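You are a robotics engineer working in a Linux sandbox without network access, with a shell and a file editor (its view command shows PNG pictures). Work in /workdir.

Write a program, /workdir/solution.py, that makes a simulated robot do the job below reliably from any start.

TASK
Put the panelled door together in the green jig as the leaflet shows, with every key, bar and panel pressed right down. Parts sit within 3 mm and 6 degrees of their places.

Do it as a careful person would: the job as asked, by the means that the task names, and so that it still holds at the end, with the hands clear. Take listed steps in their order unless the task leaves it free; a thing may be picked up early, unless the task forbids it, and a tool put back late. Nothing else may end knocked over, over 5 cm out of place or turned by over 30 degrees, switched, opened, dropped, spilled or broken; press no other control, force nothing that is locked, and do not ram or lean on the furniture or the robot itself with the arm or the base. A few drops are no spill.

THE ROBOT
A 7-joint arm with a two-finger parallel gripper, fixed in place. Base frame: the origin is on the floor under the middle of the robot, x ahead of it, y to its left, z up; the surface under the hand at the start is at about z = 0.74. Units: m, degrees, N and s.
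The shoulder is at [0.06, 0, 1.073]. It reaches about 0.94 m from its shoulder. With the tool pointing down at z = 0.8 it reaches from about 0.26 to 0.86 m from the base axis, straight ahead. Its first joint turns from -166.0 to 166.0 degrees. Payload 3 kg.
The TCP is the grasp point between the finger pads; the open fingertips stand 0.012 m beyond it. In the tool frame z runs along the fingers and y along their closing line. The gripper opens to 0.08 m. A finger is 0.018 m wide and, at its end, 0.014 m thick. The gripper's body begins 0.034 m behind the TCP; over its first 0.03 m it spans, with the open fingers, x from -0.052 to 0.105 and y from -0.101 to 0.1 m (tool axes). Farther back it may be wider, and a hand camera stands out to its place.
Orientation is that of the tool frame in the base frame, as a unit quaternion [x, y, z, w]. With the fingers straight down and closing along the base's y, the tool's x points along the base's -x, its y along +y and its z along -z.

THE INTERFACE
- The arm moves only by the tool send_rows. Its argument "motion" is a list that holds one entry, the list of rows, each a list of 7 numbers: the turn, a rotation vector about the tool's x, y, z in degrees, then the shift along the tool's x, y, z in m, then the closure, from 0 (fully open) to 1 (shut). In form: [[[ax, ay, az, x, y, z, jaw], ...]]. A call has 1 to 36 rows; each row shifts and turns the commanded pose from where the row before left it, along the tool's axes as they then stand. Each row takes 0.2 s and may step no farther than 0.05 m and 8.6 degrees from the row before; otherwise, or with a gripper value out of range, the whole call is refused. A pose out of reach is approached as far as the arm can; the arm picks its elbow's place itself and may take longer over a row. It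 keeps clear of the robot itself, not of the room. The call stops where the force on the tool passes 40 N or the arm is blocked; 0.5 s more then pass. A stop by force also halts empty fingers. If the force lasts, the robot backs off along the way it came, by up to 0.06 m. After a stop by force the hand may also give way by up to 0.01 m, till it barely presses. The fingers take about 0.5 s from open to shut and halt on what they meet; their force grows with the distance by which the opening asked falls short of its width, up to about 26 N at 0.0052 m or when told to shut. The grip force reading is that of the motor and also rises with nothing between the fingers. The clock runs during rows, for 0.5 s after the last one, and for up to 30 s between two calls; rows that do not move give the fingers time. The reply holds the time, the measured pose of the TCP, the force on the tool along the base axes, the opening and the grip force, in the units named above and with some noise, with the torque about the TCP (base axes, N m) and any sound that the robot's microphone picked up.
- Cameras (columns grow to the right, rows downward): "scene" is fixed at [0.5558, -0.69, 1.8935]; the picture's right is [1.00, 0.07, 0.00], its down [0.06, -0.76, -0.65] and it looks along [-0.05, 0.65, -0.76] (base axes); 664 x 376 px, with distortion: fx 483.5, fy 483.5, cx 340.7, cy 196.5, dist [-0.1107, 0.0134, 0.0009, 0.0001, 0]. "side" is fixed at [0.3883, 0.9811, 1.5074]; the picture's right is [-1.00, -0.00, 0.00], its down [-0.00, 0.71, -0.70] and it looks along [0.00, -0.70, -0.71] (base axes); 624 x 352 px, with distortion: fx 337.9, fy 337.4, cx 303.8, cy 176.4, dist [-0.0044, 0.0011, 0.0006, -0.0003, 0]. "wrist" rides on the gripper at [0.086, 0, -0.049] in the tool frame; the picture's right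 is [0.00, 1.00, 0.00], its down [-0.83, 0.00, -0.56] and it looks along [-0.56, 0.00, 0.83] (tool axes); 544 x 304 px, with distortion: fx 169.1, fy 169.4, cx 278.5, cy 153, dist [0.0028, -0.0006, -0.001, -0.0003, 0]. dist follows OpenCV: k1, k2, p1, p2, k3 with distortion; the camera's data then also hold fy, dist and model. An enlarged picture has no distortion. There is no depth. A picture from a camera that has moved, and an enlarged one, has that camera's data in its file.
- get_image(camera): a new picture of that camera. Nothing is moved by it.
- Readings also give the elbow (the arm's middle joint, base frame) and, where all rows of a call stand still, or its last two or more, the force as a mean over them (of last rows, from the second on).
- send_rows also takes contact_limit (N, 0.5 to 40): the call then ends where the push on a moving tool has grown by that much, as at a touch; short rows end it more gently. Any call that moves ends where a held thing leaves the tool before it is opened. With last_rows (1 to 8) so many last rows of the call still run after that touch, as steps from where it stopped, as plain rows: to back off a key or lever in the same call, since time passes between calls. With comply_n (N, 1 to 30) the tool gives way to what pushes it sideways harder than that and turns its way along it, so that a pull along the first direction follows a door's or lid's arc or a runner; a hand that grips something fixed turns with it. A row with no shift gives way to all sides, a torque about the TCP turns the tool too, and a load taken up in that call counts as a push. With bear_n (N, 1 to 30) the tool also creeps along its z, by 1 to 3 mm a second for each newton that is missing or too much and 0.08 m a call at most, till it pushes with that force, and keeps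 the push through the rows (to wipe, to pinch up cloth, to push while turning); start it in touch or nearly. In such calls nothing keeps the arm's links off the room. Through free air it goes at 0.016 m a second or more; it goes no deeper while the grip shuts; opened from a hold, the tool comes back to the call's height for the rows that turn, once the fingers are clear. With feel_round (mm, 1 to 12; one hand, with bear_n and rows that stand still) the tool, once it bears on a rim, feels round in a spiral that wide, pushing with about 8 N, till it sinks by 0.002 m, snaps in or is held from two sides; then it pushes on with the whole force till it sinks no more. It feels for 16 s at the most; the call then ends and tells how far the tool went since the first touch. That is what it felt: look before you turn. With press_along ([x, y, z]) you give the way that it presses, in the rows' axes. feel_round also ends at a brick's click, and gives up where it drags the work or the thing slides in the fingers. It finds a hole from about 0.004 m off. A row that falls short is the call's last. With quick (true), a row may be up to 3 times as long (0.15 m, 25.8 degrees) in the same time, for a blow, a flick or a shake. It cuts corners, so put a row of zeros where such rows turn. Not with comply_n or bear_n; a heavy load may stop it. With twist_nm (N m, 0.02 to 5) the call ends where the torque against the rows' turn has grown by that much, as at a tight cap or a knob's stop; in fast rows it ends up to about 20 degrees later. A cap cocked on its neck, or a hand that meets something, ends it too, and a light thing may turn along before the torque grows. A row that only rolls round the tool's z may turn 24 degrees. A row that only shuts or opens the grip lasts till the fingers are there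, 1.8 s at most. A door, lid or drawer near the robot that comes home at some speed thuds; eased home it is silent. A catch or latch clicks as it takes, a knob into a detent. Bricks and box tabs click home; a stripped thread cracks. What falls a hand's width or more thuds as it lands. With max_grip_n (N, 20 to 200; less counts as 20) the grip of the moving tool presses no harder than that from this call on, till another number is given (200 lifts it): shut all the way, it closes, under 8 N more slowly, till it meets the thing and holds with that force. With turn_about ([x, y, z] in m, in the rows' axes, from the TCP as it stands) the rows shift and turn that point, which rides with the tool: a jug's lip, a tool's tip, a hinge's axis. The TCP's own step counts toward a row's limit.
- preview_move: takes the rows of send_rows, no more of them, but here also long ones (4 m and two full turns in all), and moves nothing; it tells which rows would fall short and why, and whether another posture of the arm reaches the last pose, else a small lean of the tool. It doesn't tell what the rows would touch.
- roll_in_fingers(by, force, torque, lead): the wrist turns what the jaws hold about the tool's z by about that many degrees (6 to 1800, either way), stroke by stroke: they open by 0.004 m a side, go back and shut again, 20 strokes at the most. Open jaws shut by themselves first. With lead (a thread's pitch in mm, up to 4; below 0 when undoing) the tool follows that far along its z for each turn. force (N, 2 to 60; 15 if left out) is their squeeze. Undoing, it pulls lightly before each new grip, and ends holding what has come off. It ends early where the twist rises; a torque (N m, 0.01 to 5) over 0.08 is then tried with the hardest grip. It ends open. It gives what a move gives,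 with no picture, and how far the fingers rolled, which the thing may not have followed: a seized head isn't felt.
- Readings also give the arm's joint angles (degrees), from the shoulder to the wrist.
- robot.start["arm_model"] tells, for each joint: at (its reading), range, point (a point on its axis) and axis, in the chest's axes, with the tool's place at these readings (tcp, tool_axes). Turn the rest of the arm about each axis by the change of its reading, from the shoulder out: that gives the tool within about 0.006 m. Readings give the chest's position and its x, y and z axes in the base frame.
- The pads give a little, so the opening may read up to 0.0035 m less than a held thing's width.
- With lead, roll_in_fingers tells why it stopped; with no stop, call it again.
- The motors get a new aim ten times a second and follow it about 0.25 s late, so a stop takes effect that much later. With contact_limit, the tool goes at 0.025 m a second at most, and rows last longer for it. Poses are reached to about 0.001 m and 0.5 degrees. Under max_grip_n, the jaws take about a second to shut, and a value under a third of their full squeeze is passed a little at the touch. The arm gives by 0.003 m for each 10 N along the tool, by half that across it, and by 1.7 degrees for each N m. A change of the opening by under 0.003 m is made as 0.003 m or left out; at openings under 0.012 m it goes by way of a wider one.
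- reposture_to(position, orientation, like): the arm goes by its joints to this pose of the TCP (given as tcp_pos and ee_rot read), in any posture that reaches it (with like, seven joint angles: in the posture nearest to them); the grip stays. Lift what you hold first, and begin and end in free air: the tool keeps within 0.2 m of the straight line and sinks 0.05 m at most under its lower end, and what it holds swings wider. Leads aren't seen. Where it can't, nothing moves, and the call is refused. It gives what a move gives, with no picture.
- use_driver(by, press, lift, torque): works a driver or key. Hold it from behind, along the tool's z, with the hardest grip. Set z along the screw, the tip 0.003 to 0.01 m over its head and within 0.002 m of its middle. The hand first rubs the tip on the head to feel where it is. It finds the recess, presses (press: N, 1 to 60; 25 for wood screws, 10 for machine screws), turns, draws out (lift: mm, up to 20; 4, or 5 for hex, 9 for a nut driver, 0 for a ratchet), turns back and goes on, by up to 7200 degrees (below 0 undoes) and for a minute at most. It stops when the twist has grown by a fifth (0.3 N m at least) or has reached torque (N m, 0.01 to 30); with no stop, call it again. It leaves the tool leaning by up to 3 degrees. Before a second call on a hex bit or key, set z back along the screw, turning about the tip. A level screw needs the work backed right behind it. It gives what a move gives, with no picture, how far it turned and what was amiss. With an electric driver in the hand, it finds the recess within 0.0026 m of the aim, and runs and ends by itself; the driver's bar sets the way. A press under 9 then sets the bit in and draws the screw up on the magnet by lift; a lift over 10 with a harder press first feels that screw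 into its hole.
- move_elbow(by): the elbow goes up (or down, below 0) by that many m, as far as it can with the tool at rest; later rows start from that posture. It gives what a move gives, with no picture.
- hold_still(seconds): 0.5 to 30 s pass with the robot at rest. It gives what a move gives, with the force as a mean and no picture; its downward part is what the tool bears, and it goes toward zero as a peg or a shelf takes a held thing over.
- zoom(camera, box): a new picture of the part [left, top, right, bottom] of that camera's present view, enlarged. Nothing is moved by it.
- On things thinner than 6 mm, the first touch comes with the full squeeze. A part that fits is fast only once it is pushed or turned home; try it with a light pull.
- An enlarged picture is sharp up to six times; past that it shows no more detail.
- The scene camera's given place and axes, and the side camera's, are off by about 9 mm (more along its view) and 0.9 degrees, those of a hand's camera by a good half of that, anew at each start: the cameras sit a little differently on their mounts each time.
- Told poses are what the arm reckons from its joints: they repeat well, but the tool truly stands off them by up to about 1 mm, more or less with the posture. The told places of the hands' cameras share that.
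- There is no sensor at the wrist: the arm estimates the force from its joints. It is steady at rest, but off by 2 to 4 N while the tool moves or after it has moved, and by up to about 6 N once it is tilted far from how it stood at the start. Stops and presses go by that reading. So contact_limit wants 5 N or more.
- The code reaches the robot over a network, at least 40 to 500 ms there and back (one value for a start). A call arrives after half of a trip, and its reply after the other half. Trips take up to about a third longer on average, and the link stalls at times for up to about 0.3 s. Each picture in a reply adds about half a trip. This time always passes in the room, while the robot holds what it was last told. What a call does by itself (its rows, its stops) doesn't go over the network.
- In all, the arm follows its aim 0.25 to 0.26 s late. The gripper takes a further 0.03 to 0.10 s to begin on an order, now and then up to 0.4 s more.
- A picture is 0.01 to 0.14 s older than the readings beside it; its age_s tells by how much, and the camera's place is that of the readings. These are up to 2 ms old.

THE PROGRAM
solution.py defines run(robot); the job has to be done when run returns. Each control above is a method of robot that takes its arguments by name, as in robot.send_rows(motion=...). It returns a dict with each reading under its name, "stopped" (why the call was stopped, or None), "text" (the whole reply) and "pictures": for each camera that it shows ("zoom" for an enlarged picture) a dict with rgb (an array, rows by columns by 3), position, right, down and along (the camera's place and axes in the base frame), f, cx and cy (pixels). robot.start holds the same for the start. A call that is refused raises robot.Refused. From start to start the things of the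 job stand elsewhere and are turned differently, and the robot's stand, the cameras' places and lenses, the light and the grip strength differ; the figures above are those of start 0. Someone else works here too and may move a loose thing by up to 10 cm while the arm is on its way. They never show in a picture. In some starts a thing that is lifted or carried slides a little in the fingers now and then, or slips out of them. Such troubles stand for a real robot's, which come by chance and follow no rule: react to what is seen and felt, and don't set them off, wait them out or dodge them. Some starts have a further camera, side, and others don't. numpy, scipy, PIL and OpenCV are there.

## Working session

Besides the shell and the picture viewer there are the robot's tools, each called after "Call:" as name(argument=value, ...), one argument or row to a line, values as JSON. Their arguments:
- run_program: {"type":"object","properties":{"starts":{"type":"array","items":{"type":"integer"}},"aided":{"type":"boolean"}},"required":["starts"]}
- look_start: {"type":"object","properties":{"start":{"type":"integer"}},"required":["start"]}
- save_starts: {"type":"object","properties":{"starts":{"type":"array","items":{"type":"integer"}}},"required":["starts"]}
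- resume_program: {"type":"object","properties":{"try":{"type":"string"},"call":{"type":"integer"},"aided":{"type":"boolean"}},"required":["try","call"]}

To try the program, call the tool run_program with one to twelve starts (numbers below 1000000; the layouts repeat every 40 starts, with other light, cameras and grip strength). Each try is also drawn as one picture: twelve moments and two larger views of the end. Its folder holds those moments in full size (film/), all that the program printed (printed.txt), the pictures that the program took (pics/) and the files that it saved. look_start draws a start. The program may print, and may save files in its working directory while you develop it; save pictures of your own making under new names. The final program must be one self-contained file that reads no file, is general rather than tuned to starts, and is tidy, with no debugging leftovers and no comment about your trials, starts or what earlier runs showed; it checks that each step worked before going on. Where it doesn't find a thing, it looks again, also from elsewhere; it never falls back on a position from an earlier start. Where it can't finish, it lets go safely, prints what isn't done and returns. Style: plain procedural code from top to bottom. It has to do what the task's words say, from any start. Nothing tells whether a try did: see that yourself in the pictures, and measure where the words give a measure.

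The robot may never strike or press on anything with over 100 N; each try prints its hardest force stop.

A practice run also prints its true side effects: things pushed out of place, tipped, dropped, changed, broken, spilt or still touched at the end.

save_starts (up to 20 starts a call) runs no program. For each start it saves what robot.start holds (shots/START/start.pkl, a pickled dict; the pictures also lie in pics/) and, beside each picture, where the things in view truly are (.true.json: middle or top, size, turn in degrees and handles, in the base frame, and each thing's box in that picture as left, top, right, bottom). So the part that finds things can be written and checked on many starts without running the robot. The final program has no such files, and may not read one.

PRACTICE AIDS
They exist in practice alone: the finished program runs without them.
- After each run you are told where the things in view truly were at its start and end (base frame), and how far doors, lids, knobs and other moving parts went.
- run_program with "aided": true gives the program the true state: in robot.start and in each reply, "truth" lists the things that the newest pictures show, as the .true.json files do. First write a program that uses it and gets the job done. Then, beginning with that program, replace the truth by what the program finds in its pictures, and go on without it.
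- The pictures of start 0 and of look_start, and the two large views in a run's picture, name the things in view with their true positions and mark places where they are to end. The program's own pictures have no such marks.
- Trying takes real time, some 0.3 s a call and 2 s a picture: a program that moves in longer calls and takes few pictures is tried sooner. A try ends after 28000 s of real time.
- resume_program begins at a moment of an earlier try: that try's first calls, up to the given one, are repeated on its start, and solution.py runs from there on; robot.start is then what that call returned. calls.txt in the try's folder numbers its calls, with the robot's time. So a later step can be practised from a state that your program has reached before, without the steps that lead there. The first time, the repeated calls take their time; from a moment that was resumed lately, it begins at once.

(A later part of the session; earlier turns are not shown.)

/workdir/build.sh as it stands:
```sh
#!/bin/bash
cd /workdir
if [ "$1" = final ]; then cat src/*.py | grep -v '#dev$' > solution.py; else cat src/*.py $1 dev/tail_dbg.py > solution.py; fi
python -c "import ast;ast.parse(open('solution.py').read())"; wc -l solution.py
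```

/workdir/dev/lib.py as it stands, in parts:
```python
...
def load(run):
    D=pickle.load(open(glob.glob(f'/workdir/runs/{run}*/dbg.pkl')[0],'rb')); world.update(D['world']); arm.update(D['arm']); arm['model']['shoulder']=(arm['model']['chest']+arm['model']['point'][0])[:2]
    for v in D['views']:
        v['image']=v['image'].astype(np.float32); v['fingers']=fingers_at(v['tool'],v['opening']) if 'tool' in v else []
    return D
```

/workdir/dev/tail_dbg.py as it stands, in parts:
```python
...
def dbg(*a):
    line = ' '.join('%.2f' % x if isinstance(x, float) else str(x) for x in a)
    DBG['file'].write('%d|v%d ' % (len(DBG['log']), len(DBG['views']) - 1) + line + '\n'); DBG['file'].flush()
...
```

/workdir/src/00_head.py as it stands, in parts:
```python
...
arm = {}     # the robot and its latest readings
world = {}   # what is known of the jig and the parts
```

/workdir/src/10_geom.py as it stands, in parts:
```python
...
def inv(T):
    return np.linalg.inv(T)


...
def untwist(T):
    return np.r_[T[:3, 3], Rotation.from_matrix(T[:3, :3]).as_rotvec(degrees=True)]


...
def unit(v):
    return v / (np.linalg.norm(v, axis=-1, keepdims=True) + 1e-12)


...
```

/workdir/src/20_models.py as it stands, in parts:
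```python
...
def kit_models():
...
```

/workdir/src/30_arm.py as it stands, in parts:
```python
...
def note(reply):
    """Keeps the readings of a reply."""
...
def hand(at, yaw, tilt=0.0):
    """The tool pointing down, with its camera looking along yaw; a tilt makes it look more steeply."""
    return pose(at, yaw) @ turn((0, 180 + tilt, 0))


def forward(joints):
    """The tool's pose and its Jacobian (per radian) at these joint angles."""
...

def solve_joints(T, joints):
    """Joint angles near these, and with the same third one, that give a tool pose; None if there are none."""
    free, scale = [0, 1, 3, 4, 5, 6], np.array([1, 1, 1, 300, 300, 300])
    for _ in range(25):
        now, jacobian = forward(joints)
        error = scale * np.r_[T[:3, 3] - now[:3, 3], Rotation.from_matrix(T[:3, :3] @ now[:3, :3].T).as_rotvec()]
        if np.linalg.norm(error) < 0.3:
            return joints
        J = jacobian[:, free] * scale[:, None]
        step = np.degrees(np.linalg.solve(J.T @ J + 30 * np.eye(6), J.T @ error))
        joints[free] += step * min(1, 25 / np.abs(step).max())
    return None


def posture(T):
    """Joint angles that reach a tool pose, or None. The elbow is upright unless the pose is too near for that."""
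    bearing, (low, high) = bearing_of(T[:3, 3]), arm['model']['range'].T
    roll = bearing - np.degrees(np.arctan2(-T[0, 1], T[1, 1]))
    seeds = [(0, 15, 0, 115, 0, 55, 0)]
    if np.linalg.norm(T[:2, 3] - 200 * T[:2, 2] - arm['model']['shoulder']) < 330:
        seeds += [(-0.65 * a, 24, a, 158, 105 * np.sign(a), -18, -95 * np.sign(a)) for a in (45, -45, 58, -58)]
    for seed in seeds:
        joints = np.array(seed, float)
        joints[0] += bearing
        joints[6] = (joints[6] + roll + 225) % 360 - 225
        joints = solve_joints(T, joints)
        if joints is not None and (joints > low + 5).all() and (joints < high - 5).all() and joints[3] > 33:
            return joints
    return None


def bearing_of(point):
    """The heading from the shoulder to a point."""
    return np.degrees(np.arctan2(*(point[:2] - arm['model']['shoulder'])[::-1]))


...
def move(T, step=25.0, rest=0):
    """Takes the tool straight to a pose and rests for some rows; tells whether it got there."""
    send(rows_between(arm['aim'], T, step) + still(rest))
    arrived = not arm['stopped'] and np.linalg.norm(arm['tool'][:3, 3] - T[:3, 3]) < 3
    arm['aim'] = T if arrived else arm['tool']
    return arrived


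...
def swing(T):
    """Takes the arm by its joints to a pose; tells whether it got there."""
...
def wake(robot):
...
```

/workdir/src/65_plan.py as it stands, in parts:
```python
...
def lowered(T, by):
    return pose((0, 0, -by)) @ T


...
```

```bash
cd /workdir && sed -n '6,200p' runs/012_start32/dbg.txt | cut -c1-190
```

```text
19|v9 examine stile [439.34 274.18 748.11] 0.78 0.93
19|v9 plan fit [  0.  -2.  19.   0. 180.   0.] (36, 10)
22|v10 last look [439.32 274.08 748.28] 0.72 0.83
23|v10 steer [-0.23 -0.48  0.   -0.18]
24|v10 steer [ 0.47  0.22  0.   -0.18]
25|v10 feel 15 short 0.12 [ 1.4 -0.2  0. ] None
26|v10 grip 35.50 [-0.47 -0.31 -0.12 -0.23  0.22  0.18] [1.5 0.  0.2]
29|v11 load free 0.86 [-0.16  0.28  0.48  0.04 -0.12  0.11]
29|v11 load 0.84 [-0.02  0.28  0.28 -0.02 -0.24  0.11]
31|v12 load free 0.84 [-0.13  0.    0.13  0.02  0.02  0.02]
31|v12 load 0.83 [-0.04  0.    0.06 -0.   -0.02  0.02]
31|v12 door [-0.2   0.25 -0.15 -0.01  0.   -0.  ]
32|v12 steer [ 0.05  0.01  0.   -0.08]
33|v12 steer [ 0.05  0.11  0.   -0.08]
34|v12 feel 14.24 short 1.78 [-2.1  1.   5.2] None
34|v12 left 0.04 [ 0.29 -0.25 -0.04  0.13 -0.06 -0.08]
35|v13 load free 0.90 [ 0.02  0.   -0.01 -0.03 -0.07  0.04]
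35|v13 load 0.90 [ 0.    0.    0.   -0.01 -0.06  0.04]
35|v13 off [0.45 0.52 1.01]
40|v13 feel 25.50 short 14.55 [ 1.7 -0.1  2. ] stopped in row 15: the force on the tool
41|v13 press [0.55]
44|v14 door [0.79] last [-0.05 -0.09  0.   -0.    0.    0.02]
44|v14 ===== stile (0, -84, 0)
48|v16 examine stile [435.88 341.88 747.88] 0.97 0.90
48|v16 plan fit [  0.  -2.  19.   0. 180.   0.] (36, 10)
51|v17 last look [435.82 341.94 747.84] 1.09 0.72
52|v17 steer [-0.33 -0.29  0.   -0.03]
53|v17 steer [ 0.57  0.41  0.   -0.03]
54|v17 feel 15 short -0.04 [0.  0.4 1.6] None
55|v17 grip 35.50 [-0.3   0.34  0.04 -0.23 -0.12  0.03] [-0.3  0.3  1.6]
58|v18 load free 0.78 [ 0.42  0.13  0.08 -0.06  0.01  0.17]
58|v18 load 0.74 [ 0.15  0.14  0.07  0.   -0.01  0.17]
60|v19 load free 0.80 [ 0.25  0.08  0.03 -0.16  0.01 -0.07]
60|v19 load 0.78 [ 0.1   0.08  0.03 -0.03  0.   -0.06]
60|v19 door [ 0.05  0.19 -0.06 -0.    0.01 -0.02]
61|v19 steer [-0.14  0.26  0.   -0.04]
62|v19 steer [ 0.16  0.26  0.   -0.04]
63|v19 steer [ 0.66 -0.14  0.   -0.04]
64|v19 steer [-0.24  0.46  0.   -0.04]
65|v19 steer [-0.14 -0.94  0.   -0.04]
66|v19 feel 12.66 short 1.22 [-1.1 -1.1  3.4] None
66|v19 left 0.06 [-0.74 -0.13 -0.06  0.12 -0.    0.04]
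67|v20 load free 0.78 [ 0.25 -0.02 -0.   -0.12  0.11  0.02]
67|v20 load 0.79 [ 0.07 -0.   -0.01 -0.02  0.09  0.02]
67|v20 off [0.28 0.7  0.44]
72|v20 feel 25.50 short 14.86 [-0.3  0.3  1.3] stopped in row 14: the force on the tool
73|v20 press [0.86]
76|v21 door [0.8  0.84] last [ 0.01 -0.32  0.   -0.   -0.   -0.03]
76|v21 ===== rail (121, 0, 0)
80|v23 examine rail [488.66 140.32 748.15] 0.90 0.84
80|v23 plan fit [-15.  -2.  19.   0. 180.   0.] (36, 10)
83|v24 last look [488.68 140.41 748.05] 0.98 0.74
84|v24 steer [-0.11 -0.02  0.    0.09]
85|v24 steer [-0.01  0.08  0.    0.09]
86|v24 feel 15 short -0.45 [0.3 0.7 0.3] None
87|v24 grip 35.20 [ 0.31 -0.34  0.35  0.01 -0.23 -0.09] [0.2 0.5 0.1]
90|v25 load free 0.82 [-0.13  0.29  0.23 -0.16  0.19  0.13]
90|v25 load 0.82 [-0.09  0.3   0.16 -0.03  0.12  0.13]
92|v26 load free 0.80 [-0.    0.03  0.05 -0.03  0.06 -0.04]
92|v26 load 0.80 [-0.    0.03  0.02 -0.02  0.06 -0.04]
92|v26 door [ 0.   -0.03  0.05  0.    0.   -0.01]
93|v26 steer [-0.14 -0.24  0.    0.02]
94|v26 steer [-0.04  0.06  0.    0.02]
95|v26 feel 8.74 short -0.03 [0.2 1.3 0. ] None
96|v26 steer [0.05 0.06 0.   0.02]
97|v26 steer [-0.25 -0.04  0.    0.02]
98|v26 feel 12.54 short 1.17 [0.5 0.6 5.2] None
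98|v26 left 0.14 [-0.36 -0.34 -0.13  0.08  0.07 -0.02]
99|v27 load free 0.82 [ 0.18  0.09  0.    0.15 -0.01  0.03]
99|v27 load 0.82 [ 0.1   0.06  0.02  0.03 -0.02  0.03]
99|v27 off [0.25 0.19 0.26]
104|v27 feel 34 short 14.31 [-1.   0.   3.5] stopped in row 18: the force on the tool
105|v27 press [0.31]
107|v28 door [0.78 0.85 0.74] last [ 0.04 -0.17  0.    0.   -0.    0.03]
107|v28 ===== rail (-121, 0, 0)
111|v30 examine rail [484.97 208.37 747.54] 1.12 0.84
111|v30 plan fit [ -15.   -2.   19. -180.    0.    0.] (36, 10)
114|v31 last look [485.1  208.32 747.67] 1.09 0.88
115|v31 steer [-0.34 -0.07  0.   -0.18]
116|v31 steer [-0.24 -0.07  0.   -0.18]
117|v31 feel 15 short 0.23 [-0.1  0.   2.2] None
118|v31 grip 35.20 [ 0.21 -0.53 -0.33  0.12 -0.23 -0.28] [0.  0.1 0.9]
121|v32 load free 0.86 [-0.03  0.4   1.07 -0.13 -1.45  0.15]
121|v32 load 0.76 [-0.21  0.35  0.71 -0.04 -1.22  0.11]
123|v33 load free 0.89 [ 0.27  0.14  0.28 -0.04 -0.31 -0.14]
123|v33 load 0.86 [ 0.15  0.13  0.22 -0.02 -0.3  -0.14]
123|v33 door [ 0.42  0.23  0.14  0.01  0.01 -0.02]
124|v33 steer [-0.38 -0.12  0.    0.18]
125|v33 steer [-0.08 -0.22  0.    0.18]
126|v33 feel 8.70 short -0.10 [0.6 0.3 1.5] None
127|v33 steer [-0.08 -0.22  0.    0.18]
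128|v33 steer [-0.08 -0.22  0.    0.18]
129|v33 feel 13.80 short 2.10 [-1.1  0.5  5.9] None
129|v33 left -0.20 [-0.03  0.18  0.2  -0.05 -0.02  0.05]
130|v34 load free 0.82 [ 0.2  -0.06 -0.21  0.07  0.03  0.03]
130|v34 load 0.83 [ 0.13 -0.07 -0.12  0.02  0.09  0.02]
130|v34 off [0.09 0.23 0.17]
135|v34 feel 34 short 14.40 [0.6 0.1 1.2] stopped in row 18: the force on the tool
136|v34 press [0.4]
138|v35 door [0.72 0.81 0.76 0.74] last [ 0.04 -0.16  0.   -0.   -0.   -0.03]
138|v35 ===== key (122, 85, 5)
142|v37 examine key [306.89 136.61 748.16] 0.85 0.74
142|v37 plan fit [  0.     0.    26.5  127.28 127.28  -0.  ] (24, 10)
145|v38 last look [307.06 136.6  747.79] 1.07 0.66
146|v38 steer [ 0.44 -0.03  0.   -0.09]
147|v38 steer [ 0.24 -0.03  0.   -0.09]
148|v38 feel 14.87 short 0.01 [ 0.1 -0.1  1.1] None
149|v38 grip 23.00 [ 0.16 -0.09 -0.11  0.23  0.    0.09] [0.  0.1 1.1]
149|v38 roomiest [ 0.08 -0.26 -0.51]
151|v38 REFUSED reposture_to it found no way there; nothing moved
152|v38 REFUSED reposture_to it found no way there; nothing moved
153|v38 feel 120 short 50.64 [ 0.5 -0.4  0.5] stopped in row 30: the force on the tool
158|v39 rated stile 
158|v39 rated rail 
158|v39 rated key 1.00/0.66 1.00/0.65 1.00/0.57 1.00/0.54
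162|v41 examine key [306.4  136.92 748.61] 0.86 0.67
162|v41 plan fit [  0.     0.    26.5  127.28 127.28  -0.  ] (24, 10)
165|v42 last look [306.49 136.89 748.23] 0.89 0.66
166|v42 steer [-0.39  0.16  0.    0.  ]
167|v42 steer [ 0.01 -0.04  0.   -0.11]
168|v42 feel 14.84 short -0.13 [0.9 0.1 1.3] None
169|v42 grip 23.00 [-0.71 -0.1  -0.37 -0.11 -0.   -0.  ] [0.4 1.  0.4]
169|v42 roomiest [ 0.08 -0.26 -0.51]
171|v42 REFUSED reposture_to it found no way there; nothing moved
172|v42 REFUSED reposture_to it found no way there; nothing moved
173|v42 feel 120 short 51.30 [1.6 0.7 1.6] stopped in row 31: the force on the tool
178|v43 rated stile 
178|v43 rated rail 
178|v43 rated key 1.00/0.67 1.00/0.64 1.00/0.55 1.00/0.53
182|v45 examine key [306.98 137.38 748.59] 0.86 0.72
182|v45 plan fit [  0.     0.    26.5  127.28 127.28  -0.  ] (24, 10)
185|v46 last look [307.21 137.38 748.11] 1.27 0.68
186|v46 steer [ 0.29  0.14  0.   -0.12]
187|v46 steer [-0.71 -0.66  0.   -0.12]
188|v46 feel 14.76 short -0.01 [0.3 0.8 0.4] None
189|v46 grip 23.00 [ 0.02 -0.38 -0.29 -0.34 -0.    0.  ] [-0.9  1.3  2.2]
189|v46 roomiest [ 0.08 -0.26 -0.51]
191|v46 REFUSED reposture_to it found no way there; nothing moved
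192|v46 REFUSED reposture_to it found no way there; nothing moved
193|v46 feel 120 short 50.93 [ 1.3 -0.1  1.5] stopped in row 31: the force on the tool
198|v47 rated stile 
198|v47 rated rail 
198|v47 rated key 1.00/0.67 1.00/0.65 1.00/0.56 1.00/0.53
202|v49 examine key [306.99 137.74 749.01] 0.93 0.68
202|v49 plan fit [  0.     0.    26.5  127.28 127.28  -0.  ] (24, 10)
205|v50 last look [307.25 137.8  748.45] 1.56 0.71
206|v50 steer [-0.05 -0.34  0.    0.05]
207|v50 steer [-0.05  0.16  0.    0.05]
208|v50 feel 14.86 short 0.15 [ 1.2 -0.1  1.3] None
209|v50 grip 23.00 [ 0.16 -0.19 -0.25  0.   -0.11 -0.05] [1.1 0.1 1. ]
209|v50 roomiest [ 0.08 -0.26 -0.51]
211|v50 REFUSED reposture_to it found no way there; nothing moved
212|v50 REFUSED reposture_to it found no way there; nothing moved
213|v50 feel 120 short 51.34 [1.5 0.  1. ] stopped in row 29: the force on the tool
218|v51 rated stile 
218|v51 rated rail 
218|v51 rated key 1.00/0.67 1.00/0.64 1.00/0.56 1.00/0.53
222|v53 examine key [307.33 138.59 748.23] 0.88 0.73
222|v53 plan fit [  0.     0.    26.5  127.28 127.28  -0.  ] (24, 10)
225|v54 last look [307.28 138.54 748.26] 0.79 0.68
226|v54 steer [ 0.22  0.08  0.   -0.03]
227|v54 steer [ 0.32  0.18  0.   -0.03]
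228|v54 feel 14.77 short -0.06 [1.  0.6 1.1] None
229|v54 grip 23.00 [ 0.58  0.17 -0.04  0.   -0.23  0.03] [1.1 0.6 1. ]
229|v54 roomiest [ 0.08 -0.26 -0.51]
231|v54 REFUSED reposture_to it found no way there; nothing moved
232|v54 REFUSED reposture_to it found no way there; nothing moved
233|v54 feel 120 short 51.33 [1.2 0.2 0.4] stopped in row 30: the force on the tool
238|v55 rated stile 
238|v55 rated rail 
238|v55 rated key 1.00/0.67 1.00/0.66 1.00/0.56 1.00/0.53
242|v57 examine key [308.35 139.02 747.73] 0.82 0.70
242|v57 plan fit [  0.     0.    26.5  127.28 127.28  -0.  ] (24, 10)
245|v58 last look [308.18 138.85 748.15] 0.67 0.68
246|v58 steer [-0.39 -0.28  0.    0.12]
247|v58 steer [0.51 0.32 0.   0.12]
248|v58 feel 14.87 short 0.05 [1.8 1.1 2.2] None
249|v58 grip 23.00 [-0.12  0.25 -0.45 -0.    0.11  0.11] [1.9 0.8 4.4]
249|v58 roomiest [ 0.08 -0.26 -0.51]
251|v58 REFUSED reposture_to it found no way there; nothing moved
252|v58 REFUSED reposture_to it found no way there; nothing moved
253|v58 feel 120 short 51.23 [1.  0.6 1. ] stopped in row 31: the force on the tool
258|v59 rated stile 
258|v59 rated rail 
258|v59 rated key 1.00/0.67 1.00/0.65 1.00/0.55 1.00/0.54
262|v61 examine key [307.84 139.63 748.74] 0.86 0.67
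262|v61 plan fit [  0.     0.    26.5  127.28 127.28  -0.  ] (24, 10)
265|v62 last look [308.11 139.63 748.18] 1.39 0.68
266|v62 steer [ 0.09 -0.18  0.   -0.13]
267|v62 steer [-0.41  0.22  0.   -0.13]
268|v62 feel 14.86 short 0.12 [2.2 0.2 1.8] None
269|v62 grip 23.00 [-0.29 -0.04 -0.52  0.   -0.11  0.02] [ 0.7 -0.1  4.9]
269|v62 roomiest [ 0.08 -0.26 -0.51]
271|v62 REFUSED reposture_to it found no way there; nothing moved
272|v62 REFUSED reposture_to it found no way there; nothing moved
```

```bash
cd /workdir && cat > /tmp/a.py <<'E'
exec(open('/workdir/dev/lib.py').read())
D=load('012')
for i in range(140,158):
    k,a,o=D['log'][i]
    if k=='zoom': continue
    print(i,k,np.array(a.get('like',[])).round(0), np.array(a.get('position',[]))*1000, '->', o if isinstance(o,str) else (np.array(o['joint angles']),o['time'],o['elbow']))
print(D['log'][149][2]['text'])
E
OMP_NUM_THREADS=1 python /tmp/a.py
```

```text
140 reposture_to [  -8.   16.   45.  144.  155.  -25. -186.] [322.27 159.26 844.11] -> (array([ -13.2,   17.4,   51.5,  144. ,  150.8,  -26.2, -180.9]), 252.8, [0.2151, 0.0299, 1.3591])
142 send_rows [] [] -> (array([ -13.2,   17.4,   51.4,  144. ,  150.8,  -26.2, -180.8]), 255.9, [0.214, 0.03, 1.359])
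143 reposture_to [ -5.  20.  45. 150. 135. -20. -99.] [306.52 136.42 804.3 ] -> (array([ -6.5,  20.3,  46.7, 150.6, 133.3, -20.4, -98.5]), 259.0, [0.2291, 0.0409, 1.35])
145 send_rows [] [] -> (array([ -2.3,  22.4,  42.8, 150. , 130.2, -20.1, -94.7]), 261.5, [0.2391, 0.0488, 1.3421])
146 send_rows [] [] -> (array([ -1.1,  22.7,  41.7, 150.1, 129.3, -19.6, -93.6]), 263.0, [0.2401, 0.0519, 1.341])
147 send_rows [] [] -> (array([  5.5,  23.8,  35.9, 150.6, 125. , -17. , -88.2]), 264.8, [0.2429, 0.0661, 1.3349])
148 send_rows [] [] -> (array([  5.5,  23.8,  35.9, 150.6, 125. , -17. , -88.2]), 266.1, [0.2429, 0.0661, 1.3349])
149 send_rows [] [] -> (array([ -23.3,   18. ,   62. ,  148.8,  143.7,  -27.4, -110.5]), 267.9, [0.2122, 0.0139, 1.362])
150 reposture_to [-23.  20.   0. 131.  -0.  30.  23.] [ 549.85 -211.76  843.62] -> it found no way there; nothing moved
151 reposture_to [ 42.  20.   0. 135.  -0.  25.  42.] [435.65 342.04 818.61] -> it found no way there; nothing moved
152 send_rows [] [] -> (array([  3.8,  24. ,  37.7, 151.2, 122.8, -17.2, -86. ]), 275.4, [0.244, 0.0628, 1.3351])
153 send_rows [] [] -> (array([  3.8,  24. ,  37.7, 151.2, 122.8, -17.2, -86. ]), 277.0, [0.244, 0.0628, 1.3351])
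154 send_rows [] [] -> (array([ -3.1,  23. ,  44.1, 150.9, 126.8, -19.9, -90.9]), 278.5, [0.2409, 0.048, 1.341])
155 send_rows [] [] -> (array([ -9.1,  22. ,  49.6, 150.5, 130.7, -22.2, -95.6]), 279.6, [0.236, 0.035, 1.346])
156 reposture_to [ 34.   3.   0. 106.  -0.  89.  -0.] [ 481.6   283.34 1113.96] -> (array([ 27.7,   3. ,   6.4, 105.9,  -0.3,  89.3,  -0.3]), 283.6, [0.143, 0.0541, 1.3839])
time: 267.9
tcp_pos: [0.3064, 0.1364, 0.8438]
ee_rot: [-0.01, 1.0, 0.0, -0.001]
contact_force: [0.2, 0.8, 0.6]
torque: [-0.01, 0.04, -0.08]
opening: 0.023
grasp_force: 36.7
joint angles: [-23.3, 18.0, 62.0, 148.8, 143.7, -27.4, -110.5]
elbow: [0.2122, 0.0139, 1.362]
joints allow a turn about the tool's z of: [250.0, -110.0]
chest position: [0.0001, -0.0001, 1.073]
chest axes: [[1.0, 0.0, -0.0001], [0.0, 1.0, 0.0], [0.0001, 0.0, 1.0]]
```

```bash
cd /workdir && python - <<'E'
p='src/30_arm.py'; s=open(p).read()
a=s.index('def posture(T):'); b=s.index('def bearing_of')
s=s[:a]+'''def posture(T):
    """Joint angles that reach a tool pose with the elbow upright, or None."""
    bearing, (low, high) = bearing_of(T[:3, 3]), arm['model']['range'].T
    roll = (bearing - np.degrees(np.arctan2(-T[0, 1], T[1, 1])) + 225) % 360 - 225
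    joints = solve_joints(T, np.array([bearing, 15, 0, 115, 0, 55, roll]))
    return joints if joints is not None and (joints > low + 4).all() and (joints < high - 4).all() and joints[3] > 33 else None


'''+s[b:]
open(p,'w').write(s)
E
cat > dev/tail_exp2.py <<'E'

def run(robot):
    wake(robot); world.update(models=kit_models(), placed=[], loose=[], spots=[])
    sh = arm['model']['shoulder']
    def at(r, b, z, h): return hand((sh[0] + r*np.cos(np.radians(b)), sh[1] + r*np.sin(np.radians(b)), z), b + h)
    for h, r in ((0, 280), (40, 240), (110, 240), (-50, 225)):
        dbg('--- heading', h, r)
        T = at(345, 25, 840, h); dbg(swing(T), arm['joints'], posture(T))
        for rr, z in (((345 + r) / 2, 840), (r, 840), (r, 815), (r, 800)):
            T = at(rr, 25, z, h); ok = move(T, 12, 2); dbg(rr, z, ok, arm['joints'], untwist(inv(T) @ arm['tool']), arm['force'], arm['stopped'])
        for rr, z in ((r, 840), (345, 840), (380, 840)):
            T = at(rr, 25, z, h); ok = move(T, 12, 2); dbg(rr, z, ok, arm['joints'], untwist(inv(T) @ arm['tool']), arm['force'], arm['stopped'])
        dbg('swing', swing(at(500, 0, 840, 0)), arm['joints'])
E
./build.sh dev/tail_exp2.py
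```

```text
1330 solution.py
```

Call:
run_program(
  starts=[32],
)

```text
start 32: the program ran to its end; ended at 83 s after 36 calls; force stops 0; side effects: none; picture: runs/013_start32/film.png
truly, at the start (base frame, m): long mitred stile middle [0.436, 0.342, 0.757], turned 3.0 degrees; short mitred rail middle [0.485, 0.208, 0.757], turned 3.0 degrees; short cross bar middle [0.419, -0.35, 0.754], turned 5.0 degrees; long mitred stile middle [0.439, 0.274, 0.757], turned 3.0 degrees; short mitred rail middle [0.489, 0.14, 0.757], turned 3.0 degrees; short cross bar middle [0.423, -0.39, 0.754], turned 5.0 degrees; long middle bar middle [0.435, -0.305, 0.757], turned 5.0 degrees; walnut panel middle [0.333, -0.507, 0.758], turned -85.0 degrees; walnut panel middle [0.483, -0.493, 0.758], turned -85.0 degrees; oak panel middle [0.408, -0.5, 0.758], turned -85.0 degrees; oak panel middle [0.567, -0.411, 0.758], turned -85.0 degrees; walnut panel middle [0.557, -0.486, 0.758], turned -85.0 degrees; walnut panel middle [0.317, -0.436, 0.758], turned -85.0 degrees; butterfly key middle [0.304, 0.192, 0.76], turned -97.0 degrees; butterfly key middle [0.307, 0.136, 0.76], turned -89.0 degrees; butterfly key middle [0.349, 0.195, 0.76], turned -81.0 degrees
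truly, at the end (base frame, m): long mitred stile middle [0.436, 0.342, 0.757], turned 3.0 degrees; short mitred rail middle [0.485, 0.208, 0.757], turned 3.0 degrees; short cross bar middle [0.419, -0.35, 0.754], turned 5.0 degrees; long mitred stile middle [0.439, 0.274, 0.757], turned 3.0 degrees; short mitred rail middle [0.489, 0.14, 0.757], turned 3.0 degrees; short cross bar middle [0.423, -0.39, 0.754], turned 5.0 degrees; long middle bar middle [0.435, -0.305, 0.757], turned 5.0 degrees; walnut panel middle [0.333, -0.507, 0.758], turned -85.0 degrees; walnut panel middle [0.483, -0.493, 0.758], turned -85.0 degrees; oak panel middle [0.408, -0.5, 0.758], turned -85.0 degrees; oak panel middle [0.567, -0.411, 0.758], turned -85.0 degrees; walnut panel middle [0.557, -0.486, 0.758], turned -85.0 degrees; walnut panel middle [0.317, -0.436, 0.758], turned -85.0 degrees; butterfly key middle [0.304, 0.192, 0.76], turned -97.0 degrees; butterfly key middle [0.307, 0.136, 0.76], turned -89.0 degrees; butterfly key middle [0.349, 0.195, 0.76], turned -81.0 degrees
real 32 s; calls 36 views 0 placed 0
```

```bash
cd /workdir && cat runs/013_start32/dbg.txt | cut -c1-200
```

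```text
0|v-1 --- heading 0 280
1|v-1 True [ 21.9  -2.2   3.2 165.9  -0.1  16.4   0.1] [ 25.01  -2.34   0.   165.96   0.    16.39   0.01]
2|v-1 312.50 840 True [ 22.2  -6.6   3.2 171.6   1.1  15.1  -0.7] [-0.45 -0.17 -0.2   0.11  0.02  0.04] [ 2.  -0.2 -0.4] None
3|v-1 280 840 True [-25.2 -19.5  67.3 173.5  52.4  22.7 -34.4] [-0.19  0.09  0.3   0.11  0.02  0.04] [1.2 0.9 0.1] None
4|v-1 280 815 True [-38.8  -7.3  77.3 173.8  42.4  10.5 -28.5] [-0.29 -0.39 -0.4   0.11  0.02  0.04] [-0.4  1.3  0.7] None
5|v-1 280 800 True [-89.4  -4.7 127.2 173.1  41.7   5.5 -28.7] [-0.74 -0.16 -0.5   0.11  0.02  0.04] [ 0.1 -0.8  0.9] None
6|v-1 280 840 True [-36.4 -36.9  84.  170.8  72.3  38.8 -46.7] [-0.2  -0.13 -0.4   0.11  0.02  0.04] [1.1 0.1 0.1] None
7|v-1 345 840 True [-54.1 -35.1  94.3 160.   67.2  38.4 -45.7] [-0.29  0.08  0.    0.11  0.02  0.04] [-0.3  0.9  0.5] None
8|v-1 380 840 True [-62.4 -36.   99.6 154.1  65.3  39.5 -44.8] [-0.19 -0.08  0.6   0.11  0.02  0.04] [-0.1 -0.1  0.3] None
9|v-1 swing True [ -1.9  16.1   1.8 137.5  -1.2  26.3   0.9]
9|v-1 --- heading 40 240
10|v-1 True [ 18.8  -2.5   6.5 166.    0.6  16.6 -40.4] [ 25.01  -2.34   0.   165.96   0.    16.38 -39.99]
11|v-1 292.50 840 True [-13.3 -12.4  49.  173.5  33.   17.3 -61.8] [-0.53  0.02 -0.5  -0.    0.   -0.09] [ 0.6  0.3 -0.1] None
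12|v-1 240 840 False [-30.7 -33.9  79.5 173.8  70.9  35.5 -85.4] [-18.89 -16.44   0.1   -0.04  -0.16  -0.09] [ 0.8  1.  -0.8] None
13|v-1 240 815 False [-31.3 -34.6  80.3 173.7  71.7  36.1 -85.9] [-18.27 -16.07 -24.    -0.     0.    -0.09] [0.5 0.5 0.3] None
14|v-1 240 800 True [-43.  -35.4  99.7 173.4  90.4  34.8 -96.7] [-0.41 -0.24  0.1  -0.    0.   -0.09] [0.6 1.1 0.5] None
15|v-1 240 840 False [-41.  -37.6  98.3 173.7  90.1  37.1 -95.8] [-0.72 -0.2  36.9  -0.    0.   -0.09] [-0.8  1.1 -0.4] None
16|v-1 345 840 True [-53.5 -41.7  94.5 159.4  72.1  44.1 -88.4] [-0.06  0.11  0.2  -0.    0.   -0.09] [0.6 0.3 1. ] None
17|v-1 380 840 True [-61.  -43.1  98.6 153.3  70.5  45.8 -87.3] [ 0.31 -0.26  0.5  -0.06  0.1   0.32] [ 1.6 -0.1  1.7] None
18|v-1 swing True [ -0.5  16.1   0.4 137.5  -0.4  26.4   0.1]
18|v-1 --- heading 110 240
19|v-1 True [  19.6   -2.5    5.6  166.1    0.8   16.1 -110.8] [  25.     -2.34    0.    165.96    0.     16.38 -110.  ]
20|v-1 292.50 840 True [ 64.1 -12.5 -50.3 173.6 -34.4  17.1 -87.5] [ 0.23  0.5   0.3   0.15  0.06 -0.23] [1.1 0.1 0.1] None
21|v-1 240 840 False [ 74.1 -18.9 -65.9 173.7 -51.7  22.1 -76.2] [ 14.08 -38.08  -0.2    0.15   0.06  -0.23] [-0.1  0.1  0. ] None
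22|v-1 240 815 False [ 74.1 -18.9 -65.8 173.7 -51.7  22.1 -76.3] [ 14.08 -38.08 -25.2    0.15   0.06  -0.23] [ 0.   0.1 -0.1] None
23|v-1 240 800 False [ 74.1 -18.9 -65.8 173.7 -51.7  22.1 -76.3] [ 14.08 -38.08 -40.2    0.15   0.06  -0.23] [ 0.2  0.3 -0.1] None
24|v-1 240 840 False [ 74.1 -18.9 -65.8 173.7 -51.7  22.1 -76.3] [ 14.08 -38.08  -0.2    0.15   0.06  -0.23] [ 0.2  0.2 -0.2] None
25|v-1 345 840 True [ 99.5  -9.1 -82.2 164.7 -29.1  18.8 -89.6] [0.3  0.27 0.5  0.   0.   0.18] [-0.4 -0.3  0.9] None
26|v-1 380 840 True [ 128.8   -8.3 -109.3  158.9  -23.5   19.9  -93.2] [0.71 0.28 0.5  0.   0.   0.18] [-0.2  0.9  0.2] None
27|v-1 swing True [  0.3  16.1  -0.3 137.5   0.2  26.3  -0.2]
27|v-1 --- heading -50 225
28|v-1 True [ 18.3  -2.5   6.9 166.2   0.3  16.1  49.8] [ 25.01  -2.33   0.   165.95   0.    16.39  50.01]
29|v-1 285.00 840 True [-37.1 -32.7  83.1 170.4  69.2  35.    4.5] [-0.51 -0.14  0.4  -0.02 -0.11 -0.04] [1.4 2.5 0.5] None
30|v-1 225 840 False [-31.  -34.2  79.8 173.7  71.1  35.6   4.5] [-26.73  31.12   0.1   -0.14  -0.09  -0.04] [-0.3  0.7  0.7] None
31|v-1 225 815 False [-31.1 -34.2  79.8 173.6  71.   35.7   4.5] [-26.69  31.21 -24.9   -0.02  -0.11  -0.04] [-0.3  0.6  0.7] None
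32|v-1 225 800 False [-31.  -34.   80.  173.8  71.4  35.4   4.5] [-25.25  30.76 -39.    -0.02  -0.11  -0.04] [ 0.7  1.1 -0.1] None
33|v-1 225 840 False [-31.  -34.   80.  173.8  71.4  35.5   4.5] [-25.34  30.8    0.9   -0.02  -0.11  -0.04] [ 0.6  1.  -0.4] None
34|v-1 345 840 True [-54.6 -30.5  94.1 160.6  63.7  34.4   6.1] [-0.76 -0.86  0.6  -0.02 -0.11 -0.04] [ 0.4 -0.5  0.1] None
35|v-1 380 840 True [-63.5 -31.7 100.4 154.7  61.8  35.8   7.1] [ 0.11 -0.93  1.   -0.02 -0.11 -0.04] [-0.2  0.7  0. ] None
36|v-1 swing True [ -0.6  16.1   0.5 137.4  -0.4  26.5   0.3]
```

```bash
cd /workdir && cat > /tmp/a.py <<'E'
exec(open('/workdir/dev/lib.py').read())
for run in ('012','011'):
  D=load(run); j=None
  for i,(k,a,o) in enumerate(D['log']):
    if k=='reposture_to' and j is not None and (isinstance(o,str) or abs(j[4])>60 or abs(a['like'][4])>60):
        b=np.array(a['like']); P=np.array([forward(j+s*(b-j))[0] for s in np.linspace(0,1,21)]); p=P[:,:3,3]
        d=unit(p[-1]-p[0]); dev=np.linalg.norm(np.cross(p-p[0],d),axis=1).max()
        if i<200: print(run,i,'REF' if isinstance(o,str) else 'ok ',j.round(0),b.round(0),'sink %.0f dev %.0f tilt %.0f'%(min(p[0,2],p[-1,2])-p[:,2].min(),dev,np.degrees(np.arccos(-P[:,2,2])).max()))
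    if not isinstance(o,str) and 'joint angles' in o: j=np.array(o['joint angles'])
E
OMP_NUM_THREADS=1 python /tmp/a.py; grep -n -i "refus" runs/012_start32/calls.txt | head -3
```

```text
012 138 ok  [ -4.   5.  -7. 135.  -2.  55.  -9.] [ -11.   15.   45.  145.  151.  -26. -115.] sink 2 dev 163 tilt 32
012 140 ok  [ -14.   16.   49.  145.  148.  -26. -111.] [  -8.   16.   45.  144.  155.  -25. -186.] sink 0 dev 0 tilt 2
012 143 ok  [ -13.   17.   51.  144.  151.  -26. -181.] [ -5.  20.  45. 150. 135. -20. -99.] sink 0 dev 1 tilt 2
012 150 REF [ -23.   18.   62.  149.  144.  -27. -110.] [-23.  20.   0. 131.  -0.  30.  23.] sink 10 dev 146 tilt 26
012 151 REF [ -23.   18.   62.  149.  144.  -27. -110.] [ 42.  20.   0. 135.  -0.  25.  42.] sink 0 dev 77 tilt 23
012 156 ok  [ -9.  22.  50. 150. 131. -22. -96.] [ 34.   3.   0. 106.  -0.  89.  -0.] sink 0 dev 176 tilt 43
012 158 ok  [ 28.   3.   6. 106.  -0.  89.  -0.] [ -11.   16.   45.  144.  151.  -26. -115.] sink 0 dev 158 tilt 50
012 160 ok  [ -12.   16.   47.  145.  149.  -26. -113.] [  -7.   16.   45.  143.  155.  -25. -185.] sink 0 dev 0 tilt 2
012 163 ok  [ -12.   17.   50.  144.  152.  -26. -182.] [ -4.  20.  45. 150. 134. -21. -98.] sink 0 dev 2 tilt 2
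012 170 REF [ -24.   18.   63.  149.  143.  -27. -110.] [-23.  20.   0. 131.   0.  30.  22.] sink 10 dev 146 tilt 26
012 171 REF [ -24.   18.   63.  149.  143.  -27. -110.] [ 42.  20.   0. 135.   0.  24.  41.] sink 0 dev 75 tilt 23
012 176 ok  [-10.  22.  50. 151. 130. -22. -95.] [ 34.   3.   0. 106.  -0.  89.  -0.] sink 0 dev 176 tilt 42
012 178 ok  [ 25.   3.   9. 106.  -0.  89.  -0.] [ -11.   16.   45.  144.  151.  -26. -114.] sink 0 dev 158 tilt 50
012 180 ok  [ -13.   16.   48.  144.  149.  -26. -112.] [  -8.   16.   45.  143.  155.  -26. -185.] sink 0 dev 0 tilt 2
012 183 ok  [ -11.   17.   49.  144.  152.  -26. -181.] [ -4.  20.  45. 150. 134. -20. -98.] sink 0 dev 2 tilt 2
012 190 REF [ -25.   19.   64.  149.  142.  -28. -109.] [-23.  20.   0. 131.   1.  30.  22.] sink 11 dev 145 tilt 26
012 191 REF [ -25.   19.   64.  149.  142.  -28. -109.] [ 42.  20.   0. 136.   1.  24.  41.] sink 0 dev 74 tilt 23
012 196 ok  [-11.  23.  52. 150. 130. -23. -94.] [ 34.   3.   0. 106.  -0.  89.  -0.] sink 1 dev 177 tilt 42
012 198 ok  [ 24.   3.  10. 106.  -0.  89.   0.] [ -11.   16.   45.  144.  151.  -26. -114.] sink 0 dev 158 tilt 50
```

```bash
cd /workdir && sed -n '1,4p;148,156p' runs/012_start32/calls.txt | cut -c1-150; python - <<'E'
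p='src/30_arm.py'; s=open(p).read()
a=s.index('def posture(T):'); b=s.index('def bearing_of')
s=s[:a]+'''def posture(T, near=True):
    """Joint angles that reach a tool pose, or None. The elbow is upright unless the pose is too near for that."""
    bearing, (low, high) = bearing_of(T[:3, 3]), arm['model']['range'].T
    roll = bearing - np.degrees(np.arctan2(-T[0, 1], T[1, 1]))
    seeds = [(0, 15, 0, 115, 0, 55, 0)]
    if near and np.linalg.norm(T[:2, 3] - 200 * T[:2, 2] - arm['model']['shoulder']) < 330:
        seeds += [(-0.65 * a, 20, a, 155, 120 * np.sign(a), -14, -110 * np.sign(a)) for a in (25, -25, 35, -35, 45, -45)]
    for seed in seeds:
        joints = np.array(seed, float)
        joints[0] += bearing
        joints[6] = (joints[6] + roll + 225) % 360 - 225
        joints = solve_joints(T, joints)
        if joints is not None and (joints > low + 6).all() and (joints < high - 6).all() and joints[3] > 33:
            return joints
    return None


'''+s[b:]
open(p,'w').write(s)
E
cat > /tmp/ik.py <<'E'
exec(open('/workdir/dev/lib.py').read())
D=load('012')
sh=arm['model']['shoulder']
for r in (220,230,240,250,270,290,310,320,330):
  for z in (767,790,820):
    print(r,z,posture(hand((sh[0]+r,0,z),0)))
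E
OMP_NUM_THREADS=1 python /tmp/ik.py
cat > dev/tail_exp3.py <<'E'

def run(robot):
    D = pickle.load(open('/workdir/runs/012_start32/dbg.pkl', 'rb'))
    world.update(D['world'], models=kit_models()); arm.update(D['arm'], robot=robot); note(robot.start); arm['aim'] = arm['tool']; arm['jaw'] = 1.0
    dbg(arm['joints'], arm['opening'], list(robot.start), list(robot.start['pictures']))
    here = arm['tool']
    dbg('to milder posture', posture(lowered(here, 20)), swing(lowered(here, 20)), arm['joints'])
    dbg('away low', swing(hand((550, -211, 830), -46)), arm['joints'])
    dbg('away near', swing(hand((400, 170, 830), 0)), arm['joints'])
    j0 = arm['joints']; j1 = posture(hand((400, 170, 830), 0))
    for s in (0.33, 0.66, 1):
        j = j0 + s * (j1 - j0); T = forward(j)[0]
        try:
            note(robot.reposture_to(position=(T[:3, 3] / 1000).tolist(), like=j.tolist(), orientation=Rotation.from_matrix(T[:3, :3]).as_quat().tolist()))
            dbg(s, j, arm['joints'], T[:3, 3])
        except robot.Refused: pass
    arm['aim'] = arm['tool']
    dbg('tilt 30', swing(hand((480, 170, 880), 0, 30)), arm['joints'])
    dbg('tilt -30', swing(hand((480, 170, 880), 0, -30)), arm['joints'])
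E
./build.sh dev/tail_exp3.py
```

```text
1 0.5 s zoom
2 3.5 s reposture_to
3 3.9 s zoom
4 5.8 s reposture_to
148 264.8 s send_rows
149 266.1 s send_rows
150 267.9 s send_rows
151 275.4 s send_rows
152 277.0 s send_rows
153 278.5 s send_rows
154 279.6 s send_rows
155 283.6 s reposture_to
156 284.0 s zoom
220 767 None
220 790 [ -13.86   13.89   25.    158.49  146.67  -10.59 -136.62]
220 820 [ -36.53    9.77   45.    158.23  154.77  -16.32 -147.62]
230 767 None
230 790 [ -14.65   14.95   25.    156.54  147.46  -11.65 -138.4 ]
230 820 [ -36.32   11.07   45.    156.68  152.79  -17.25 -145.71]
240 767 None
240 790 [ -15.31   16.     25.    154.61  148.09  -12.7  -139.89]
240 820 [ -36.18   12.39   45.    155.11  151.02  -18.22 -144.11]
250 767 [  -9.1    19.1    25.    158.27  118.5    -9.02 -104.12]
250 790 [ -15.88   17.04   25.    152.68  148.64  -13.74 -141.22]
250 820 [ -28.12   12.56   35.    152.45  157.02  -18.59 -151.88]
270 767 [ -12.93   22.32   25.    151.18  132.01  -12.45 -122.28]
270 790 [ -16.79   19.13   25.    148.84  149.5   -15.81 -143.47]
270 820 [ -27.99   15.     35.    149.    154.86  -20.42 -150.17]
290 767 [ -14.86   24.65   25.    146.24  137.32  -15.05 -130.21]
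290 790 [ -17.46   21.24   25.    144.96  150.14  -17.88 -145.32]
290 820 [ -27.92   17.46   35.    145.44  153.11  -22.33 -149.04]
310 767 [ -16.04   26.83   25.    141.79  140.42  -17.42 -135.18]
310 790 [ -17.94   23.38   25.    141.03  150.65  -19.95 -146.91]
310 820 [ -27.85   19.95   35.    141.77  151.65  -24.31 -148.31]
320 767 [  0.03  14.1    0.   167.03   0.01  -1.13   0.02]
320 790 [ -18.1    24.47   25.    139.07  150.78  -20.99 -147.53]
320 820 [ -27.81   21.2    35.    139.89  151.01  -25.32 -148.07]
330 767 [  0.02  14.62   0.   165.4   -0.    -0.02   0.03]
330 790 [  0.02   8.62   0.   166.78  -0.     4.6    0.03]
330 820 None
1345 solution.py
```

```bash
cd /workdir && python - <<'E'
p='src/30_arm.py'; s=open(p).read()
s=s.replace('''def solve_joints(T, joints):
    """Joint angles near these, and with the same third one, that give a tool pose; None if there are none."""
    free, scale = [0, 1, 3, 4, 5, 6], np.array([1, 1, 1, 300, 300, 300])''','''def solve_joints(T, joints, fixed):
    """Joint angles near these, with one of them kept fixed, that give a tool pose; None if there are none."""
    free, scale = np.arange(7) != fixed, np.array([1, 1, 1, 300, 300, 300])''')
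a=s.index('def posture(T'); b=s.index('def bearing_of')
s=s[:a]+'''def posture(T, near=True):
    """Joint angles that reach a tool pose, or None. The elbow is upright; only for near poses may the forearm roll."""
    bearing, (low, high) = bearing_of(T[:3, 3]), arm['model']['range'].T
    roll = bearing - np.degrees(np.arctan2(-T[0, 1], T[1, 1]))
    seeds = [((0, 15, 0, 115, 0, 55, 0), 2)]
    if near and np.linalg.norm(T[:2, 3] - 200 * T[:2, 2] - arm['model']['shoulder']) < 350:
        seeds += [((-0.15 * a, 20, 0.25 * a, 155, a, -14, -0.9 * a), 4) for a in (145, -145, 155, -155, 125, -125)]
    for seed, fixed in seeds:
        joints = np.array(seed, float)
        joints[0] += bearing
        joints[6] = (joints[6] + roll + 225) % 360 - 225
        joints = solve_joints(T, joints, fixed)
        if joints is not None and (joints > low + 4).all() and (joints < high - 4).all() and joints[3] > 33:
            return joints
    return None


'''+s[b:]
open(p,'w').write(s)
E
OMP_NUM_THREADS=1 python /tmp/ik.py; ./build.sh dev/tail_exp3.py
```

```text
220 767 [   1.25   17.79   10.97  157.75  145.     -5.81 -133.43]
220 790 [ -14.5    13.85   26.13  158.8   145.    -10.6  -134.49]
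220 820 [ -46.98   11.46   58.27  159.77  145.    -17.11 -135.43]
230 767 [  -1.33   18.66   12.82  155.95  145.     -7.1  -134.37]
230 790 [ -15.78   14.94   26.81  156.98  145.    -11.7  -135.32]
230 820 [ -44.35   12.47   55.16  157.93  145.    -17.97 -136.17]
240 767 [  -3.62   19.57   14.47  154.13  145.     -8.38 -135.24]
240 790 [ -16.9    16.04   27.39  155.14  145.    -12.8  -136.1 ]
240 820 [ -42.18   13.51   52.56  156.08  145.    -18.84 -136.87]
250 767 [  -5.65   20.49   15.94  152.31  145.     -9.65 -136.05]
250 790 [ -17.87   17.14   27.89  153.3   145.    -13.9  -136.83]
250 820 [ -40.37   14.58   50.37  154.22  145.    -19.73 -137.54]
270 767 [  -9.08   22.46   18.43  148.6   145.    -12.14 -137.57]
270 790 [ -19.46   19.37   28.7   149.57  145.    -16.11 -138.2 ]
270 820 [ -37.59   16.77   46.98  150.46  145.    -21.55 -138.77]
290 767 [ -11.8    24.5    20.43  144.82  145.    -14.61 -138.95]
290 790 [ -20.68   21.62   29.35  145.78  145.    -18.32 -139.47]
290 820 [ -35.45   19.03   44.37  146.64  145.    -23.4  -139.97]
310 767 [  0.03  13.56   0.   168.64   0.03  -2.2    0.01]
310 790 [ -21.55   23.91   29.77  141.9   145.    -20.53 -140.68]
310 820 [ -33.82   21.33   42.41  142.75  145.    -25.31 -141.09]
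320 767 [  0.03  14.1    0.   167.03   0.01  -1.13   0.02]
320 790 [  0.02   7.85   0.   168.46  -0.01   3.69   0.03]
320 820 [  0.03  -0.31   0.   169.8   -0.    10.51   0.03]
330 767 [  0.02  14.62   0.   165.4   -0.    -0.02   0.03]
330 790 [  0.02   8.62   0.   166.78  -0.     4.6    0.03]
330 820 [  0.02   0.81   0.   168.07   0.    11.13   0.03]
1345 solution.py
```

Call:
resume_program(
  try="012_start32",
  call=150,
)

```text
start 32: the program ran to its end; ended at 280 s after 7 calls; force stops 0; side effects: pd key1 is still touched; picture: runs/014_start32/film.png
truly, at the start (base frame, m): long mitred stile middle [0.436, 0.342, 0.757], turned 3.0 degrees; short mitred rail middle [0.485, 0.208, 0.757], turned 3.0 degrees; short cross bar middle [0.419, -0.35, 0.754], turned 5.0 degrees; long mitred stile middle [0.439, 0.274, 0.757], turned 3.0 degrees; short mitred rail middle [0.489, 0.14, 0.757], turned 3.0 degrees; short cross bar middle [0.423, -0.39, 0.754], turned 5.0 degrees; long middle bar middle [0.435, -0.305, 0.757], turned 5.0 degrees; walnut panel middle [0.333, -0.507, 0.758], turned -85.0 degrees; walnut panel middle [0.483, -0.493, 0.758], turned -85.0 degrees; oak panel middle [0.408, -0.5, 0.758], turned -85.0 degrees; oak panel middle [0.567, -0.411, 0.758], turned -85.0 degrees; walnut panel middle [0.557, -0.486, 0.758], turned -85.0 degrees; walnut panel middle [0.317, -0.436, 0.758], turned -85.0 degrees; butterfly key middle [0.304, 0.192, 0.76], turned -97.0 degrees; butterfly key middle [0.307, 0.136, 0.76], turned -89.0 degrees; butterfly key middle [0.349, 0.195, 0.76], turned -81.0 degrees
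truly, at the end (base frame, m): long mitred stile middle [0.381, -0.09, 0.763], turned -90.0 degrees; short mitred rail middle [0.465, 0.031, 0.763], turned -180.0 degrees; short cross bar middle [0.419, -0.35, 0.754], turned 5.0 degrees; long mitred stile middle [0.549, -0.09, 0.763], turned 90.0 degrees; short mitred rail middle [0.465, -0.211, 0.763], turned 0.0 degrees; short cross bar middle [0.423, -0.39, 0.754], turned 5.0 degrees; long middle bar middle [0.435, -0.305, 0.757], turned 5.0 degrees; walnut panel middle [0.333, -0.507, 0.758], turned -85.0 degrees; walnut panel middle [0.483, -0.493, 0.758], turned -85.0 degrees; oak panel middle [0.408, -0.5, 0.758], turned -85.0 degrees; oak panel middle [0.567, -0.411, 0.758], turned -85.0 degrees; walnut panel middle [0.557, -0.486, 0.758], turned -85.0 degrees; walnut panel middle [0.317, -0.436, 0.758], turned -85.0 degrees; butterfly key middle [0.304, 0.192, 0.76], turned -97.0 degrees; butterfly key middle [0.472, 0.17, 0.869], turned -90.0 degrees; butterfly key middle [0.349, 0.195, 0.76], turned -81.0 degrees
real 139 s; calls 7 views 0 placed 4
```

```bash
cd /workdir && ls runs | tail -2; cat runs/014*/dbg.txt | cut -c1-400
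```

```text
013_start32
014_start32
0|v-1 [ -23.3   18.    62.   148.8  143.7  -27.4 -110.5] 23.00 ['stopped', 'text', 'time', 'tcp_pos', 'ee_rot', 'contact_force', 'torque', 'opening', 'grasp_force', 'joint angles', 'elbow', "joints allow a turn about the tool's z of", 'chest position', 'chest axes', 'pictures', 'arm_model'] []
1|v-1 to milder posture [  -9.93   18.03   47.97  148.22  145.    -23.48 -111.81] True [ -12.5   18.6   51.   148.7  142.5  -24.  -109. ]
2|v-1 REFUSED reposture_to it found no way there; nothing moved
2|v-1 away low False [ -12.5   18.6   51.   148.7  142.5  -24.  -109. ]
3|v-1 REFUSED reposture_to it found no way there; nothing moved
3|v-1 away near False [ -12.5   18.6   51.   148.7  142.5  -24.  -109. ]
4|v-1 0.33 [  0.4   13.82  34.17 152.28  95.48 -10.69 -64.26] [  0.8  13.6  33.9 153.   92.8 -10.4 -61.4] [419.35 130.11 823.06]
5|v-1 0.66 [ 13.3    9.05  17.34 155.86  48.45   2.62 -19.51] [ 15.3   9.1  15.6 155.5  51.2   2.9 -22. ] [444.19 170.41 833.38]
6|v-1 1 [ 26.59   4.13   0.   159.54   0.    16.34  26.58] [ 26.5   4.    0.1 159.8  -0.3  15.9  26.7] [400. 170. 830.]
7|v-1 tilt 30 True [ 18.9  16.7  -0.3 124.8  10.   67.6  12.3]
7|v-1 tilt -30 False [ 18.9  16.7  -0.3 124.8  10.   67.6  12.3]
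```

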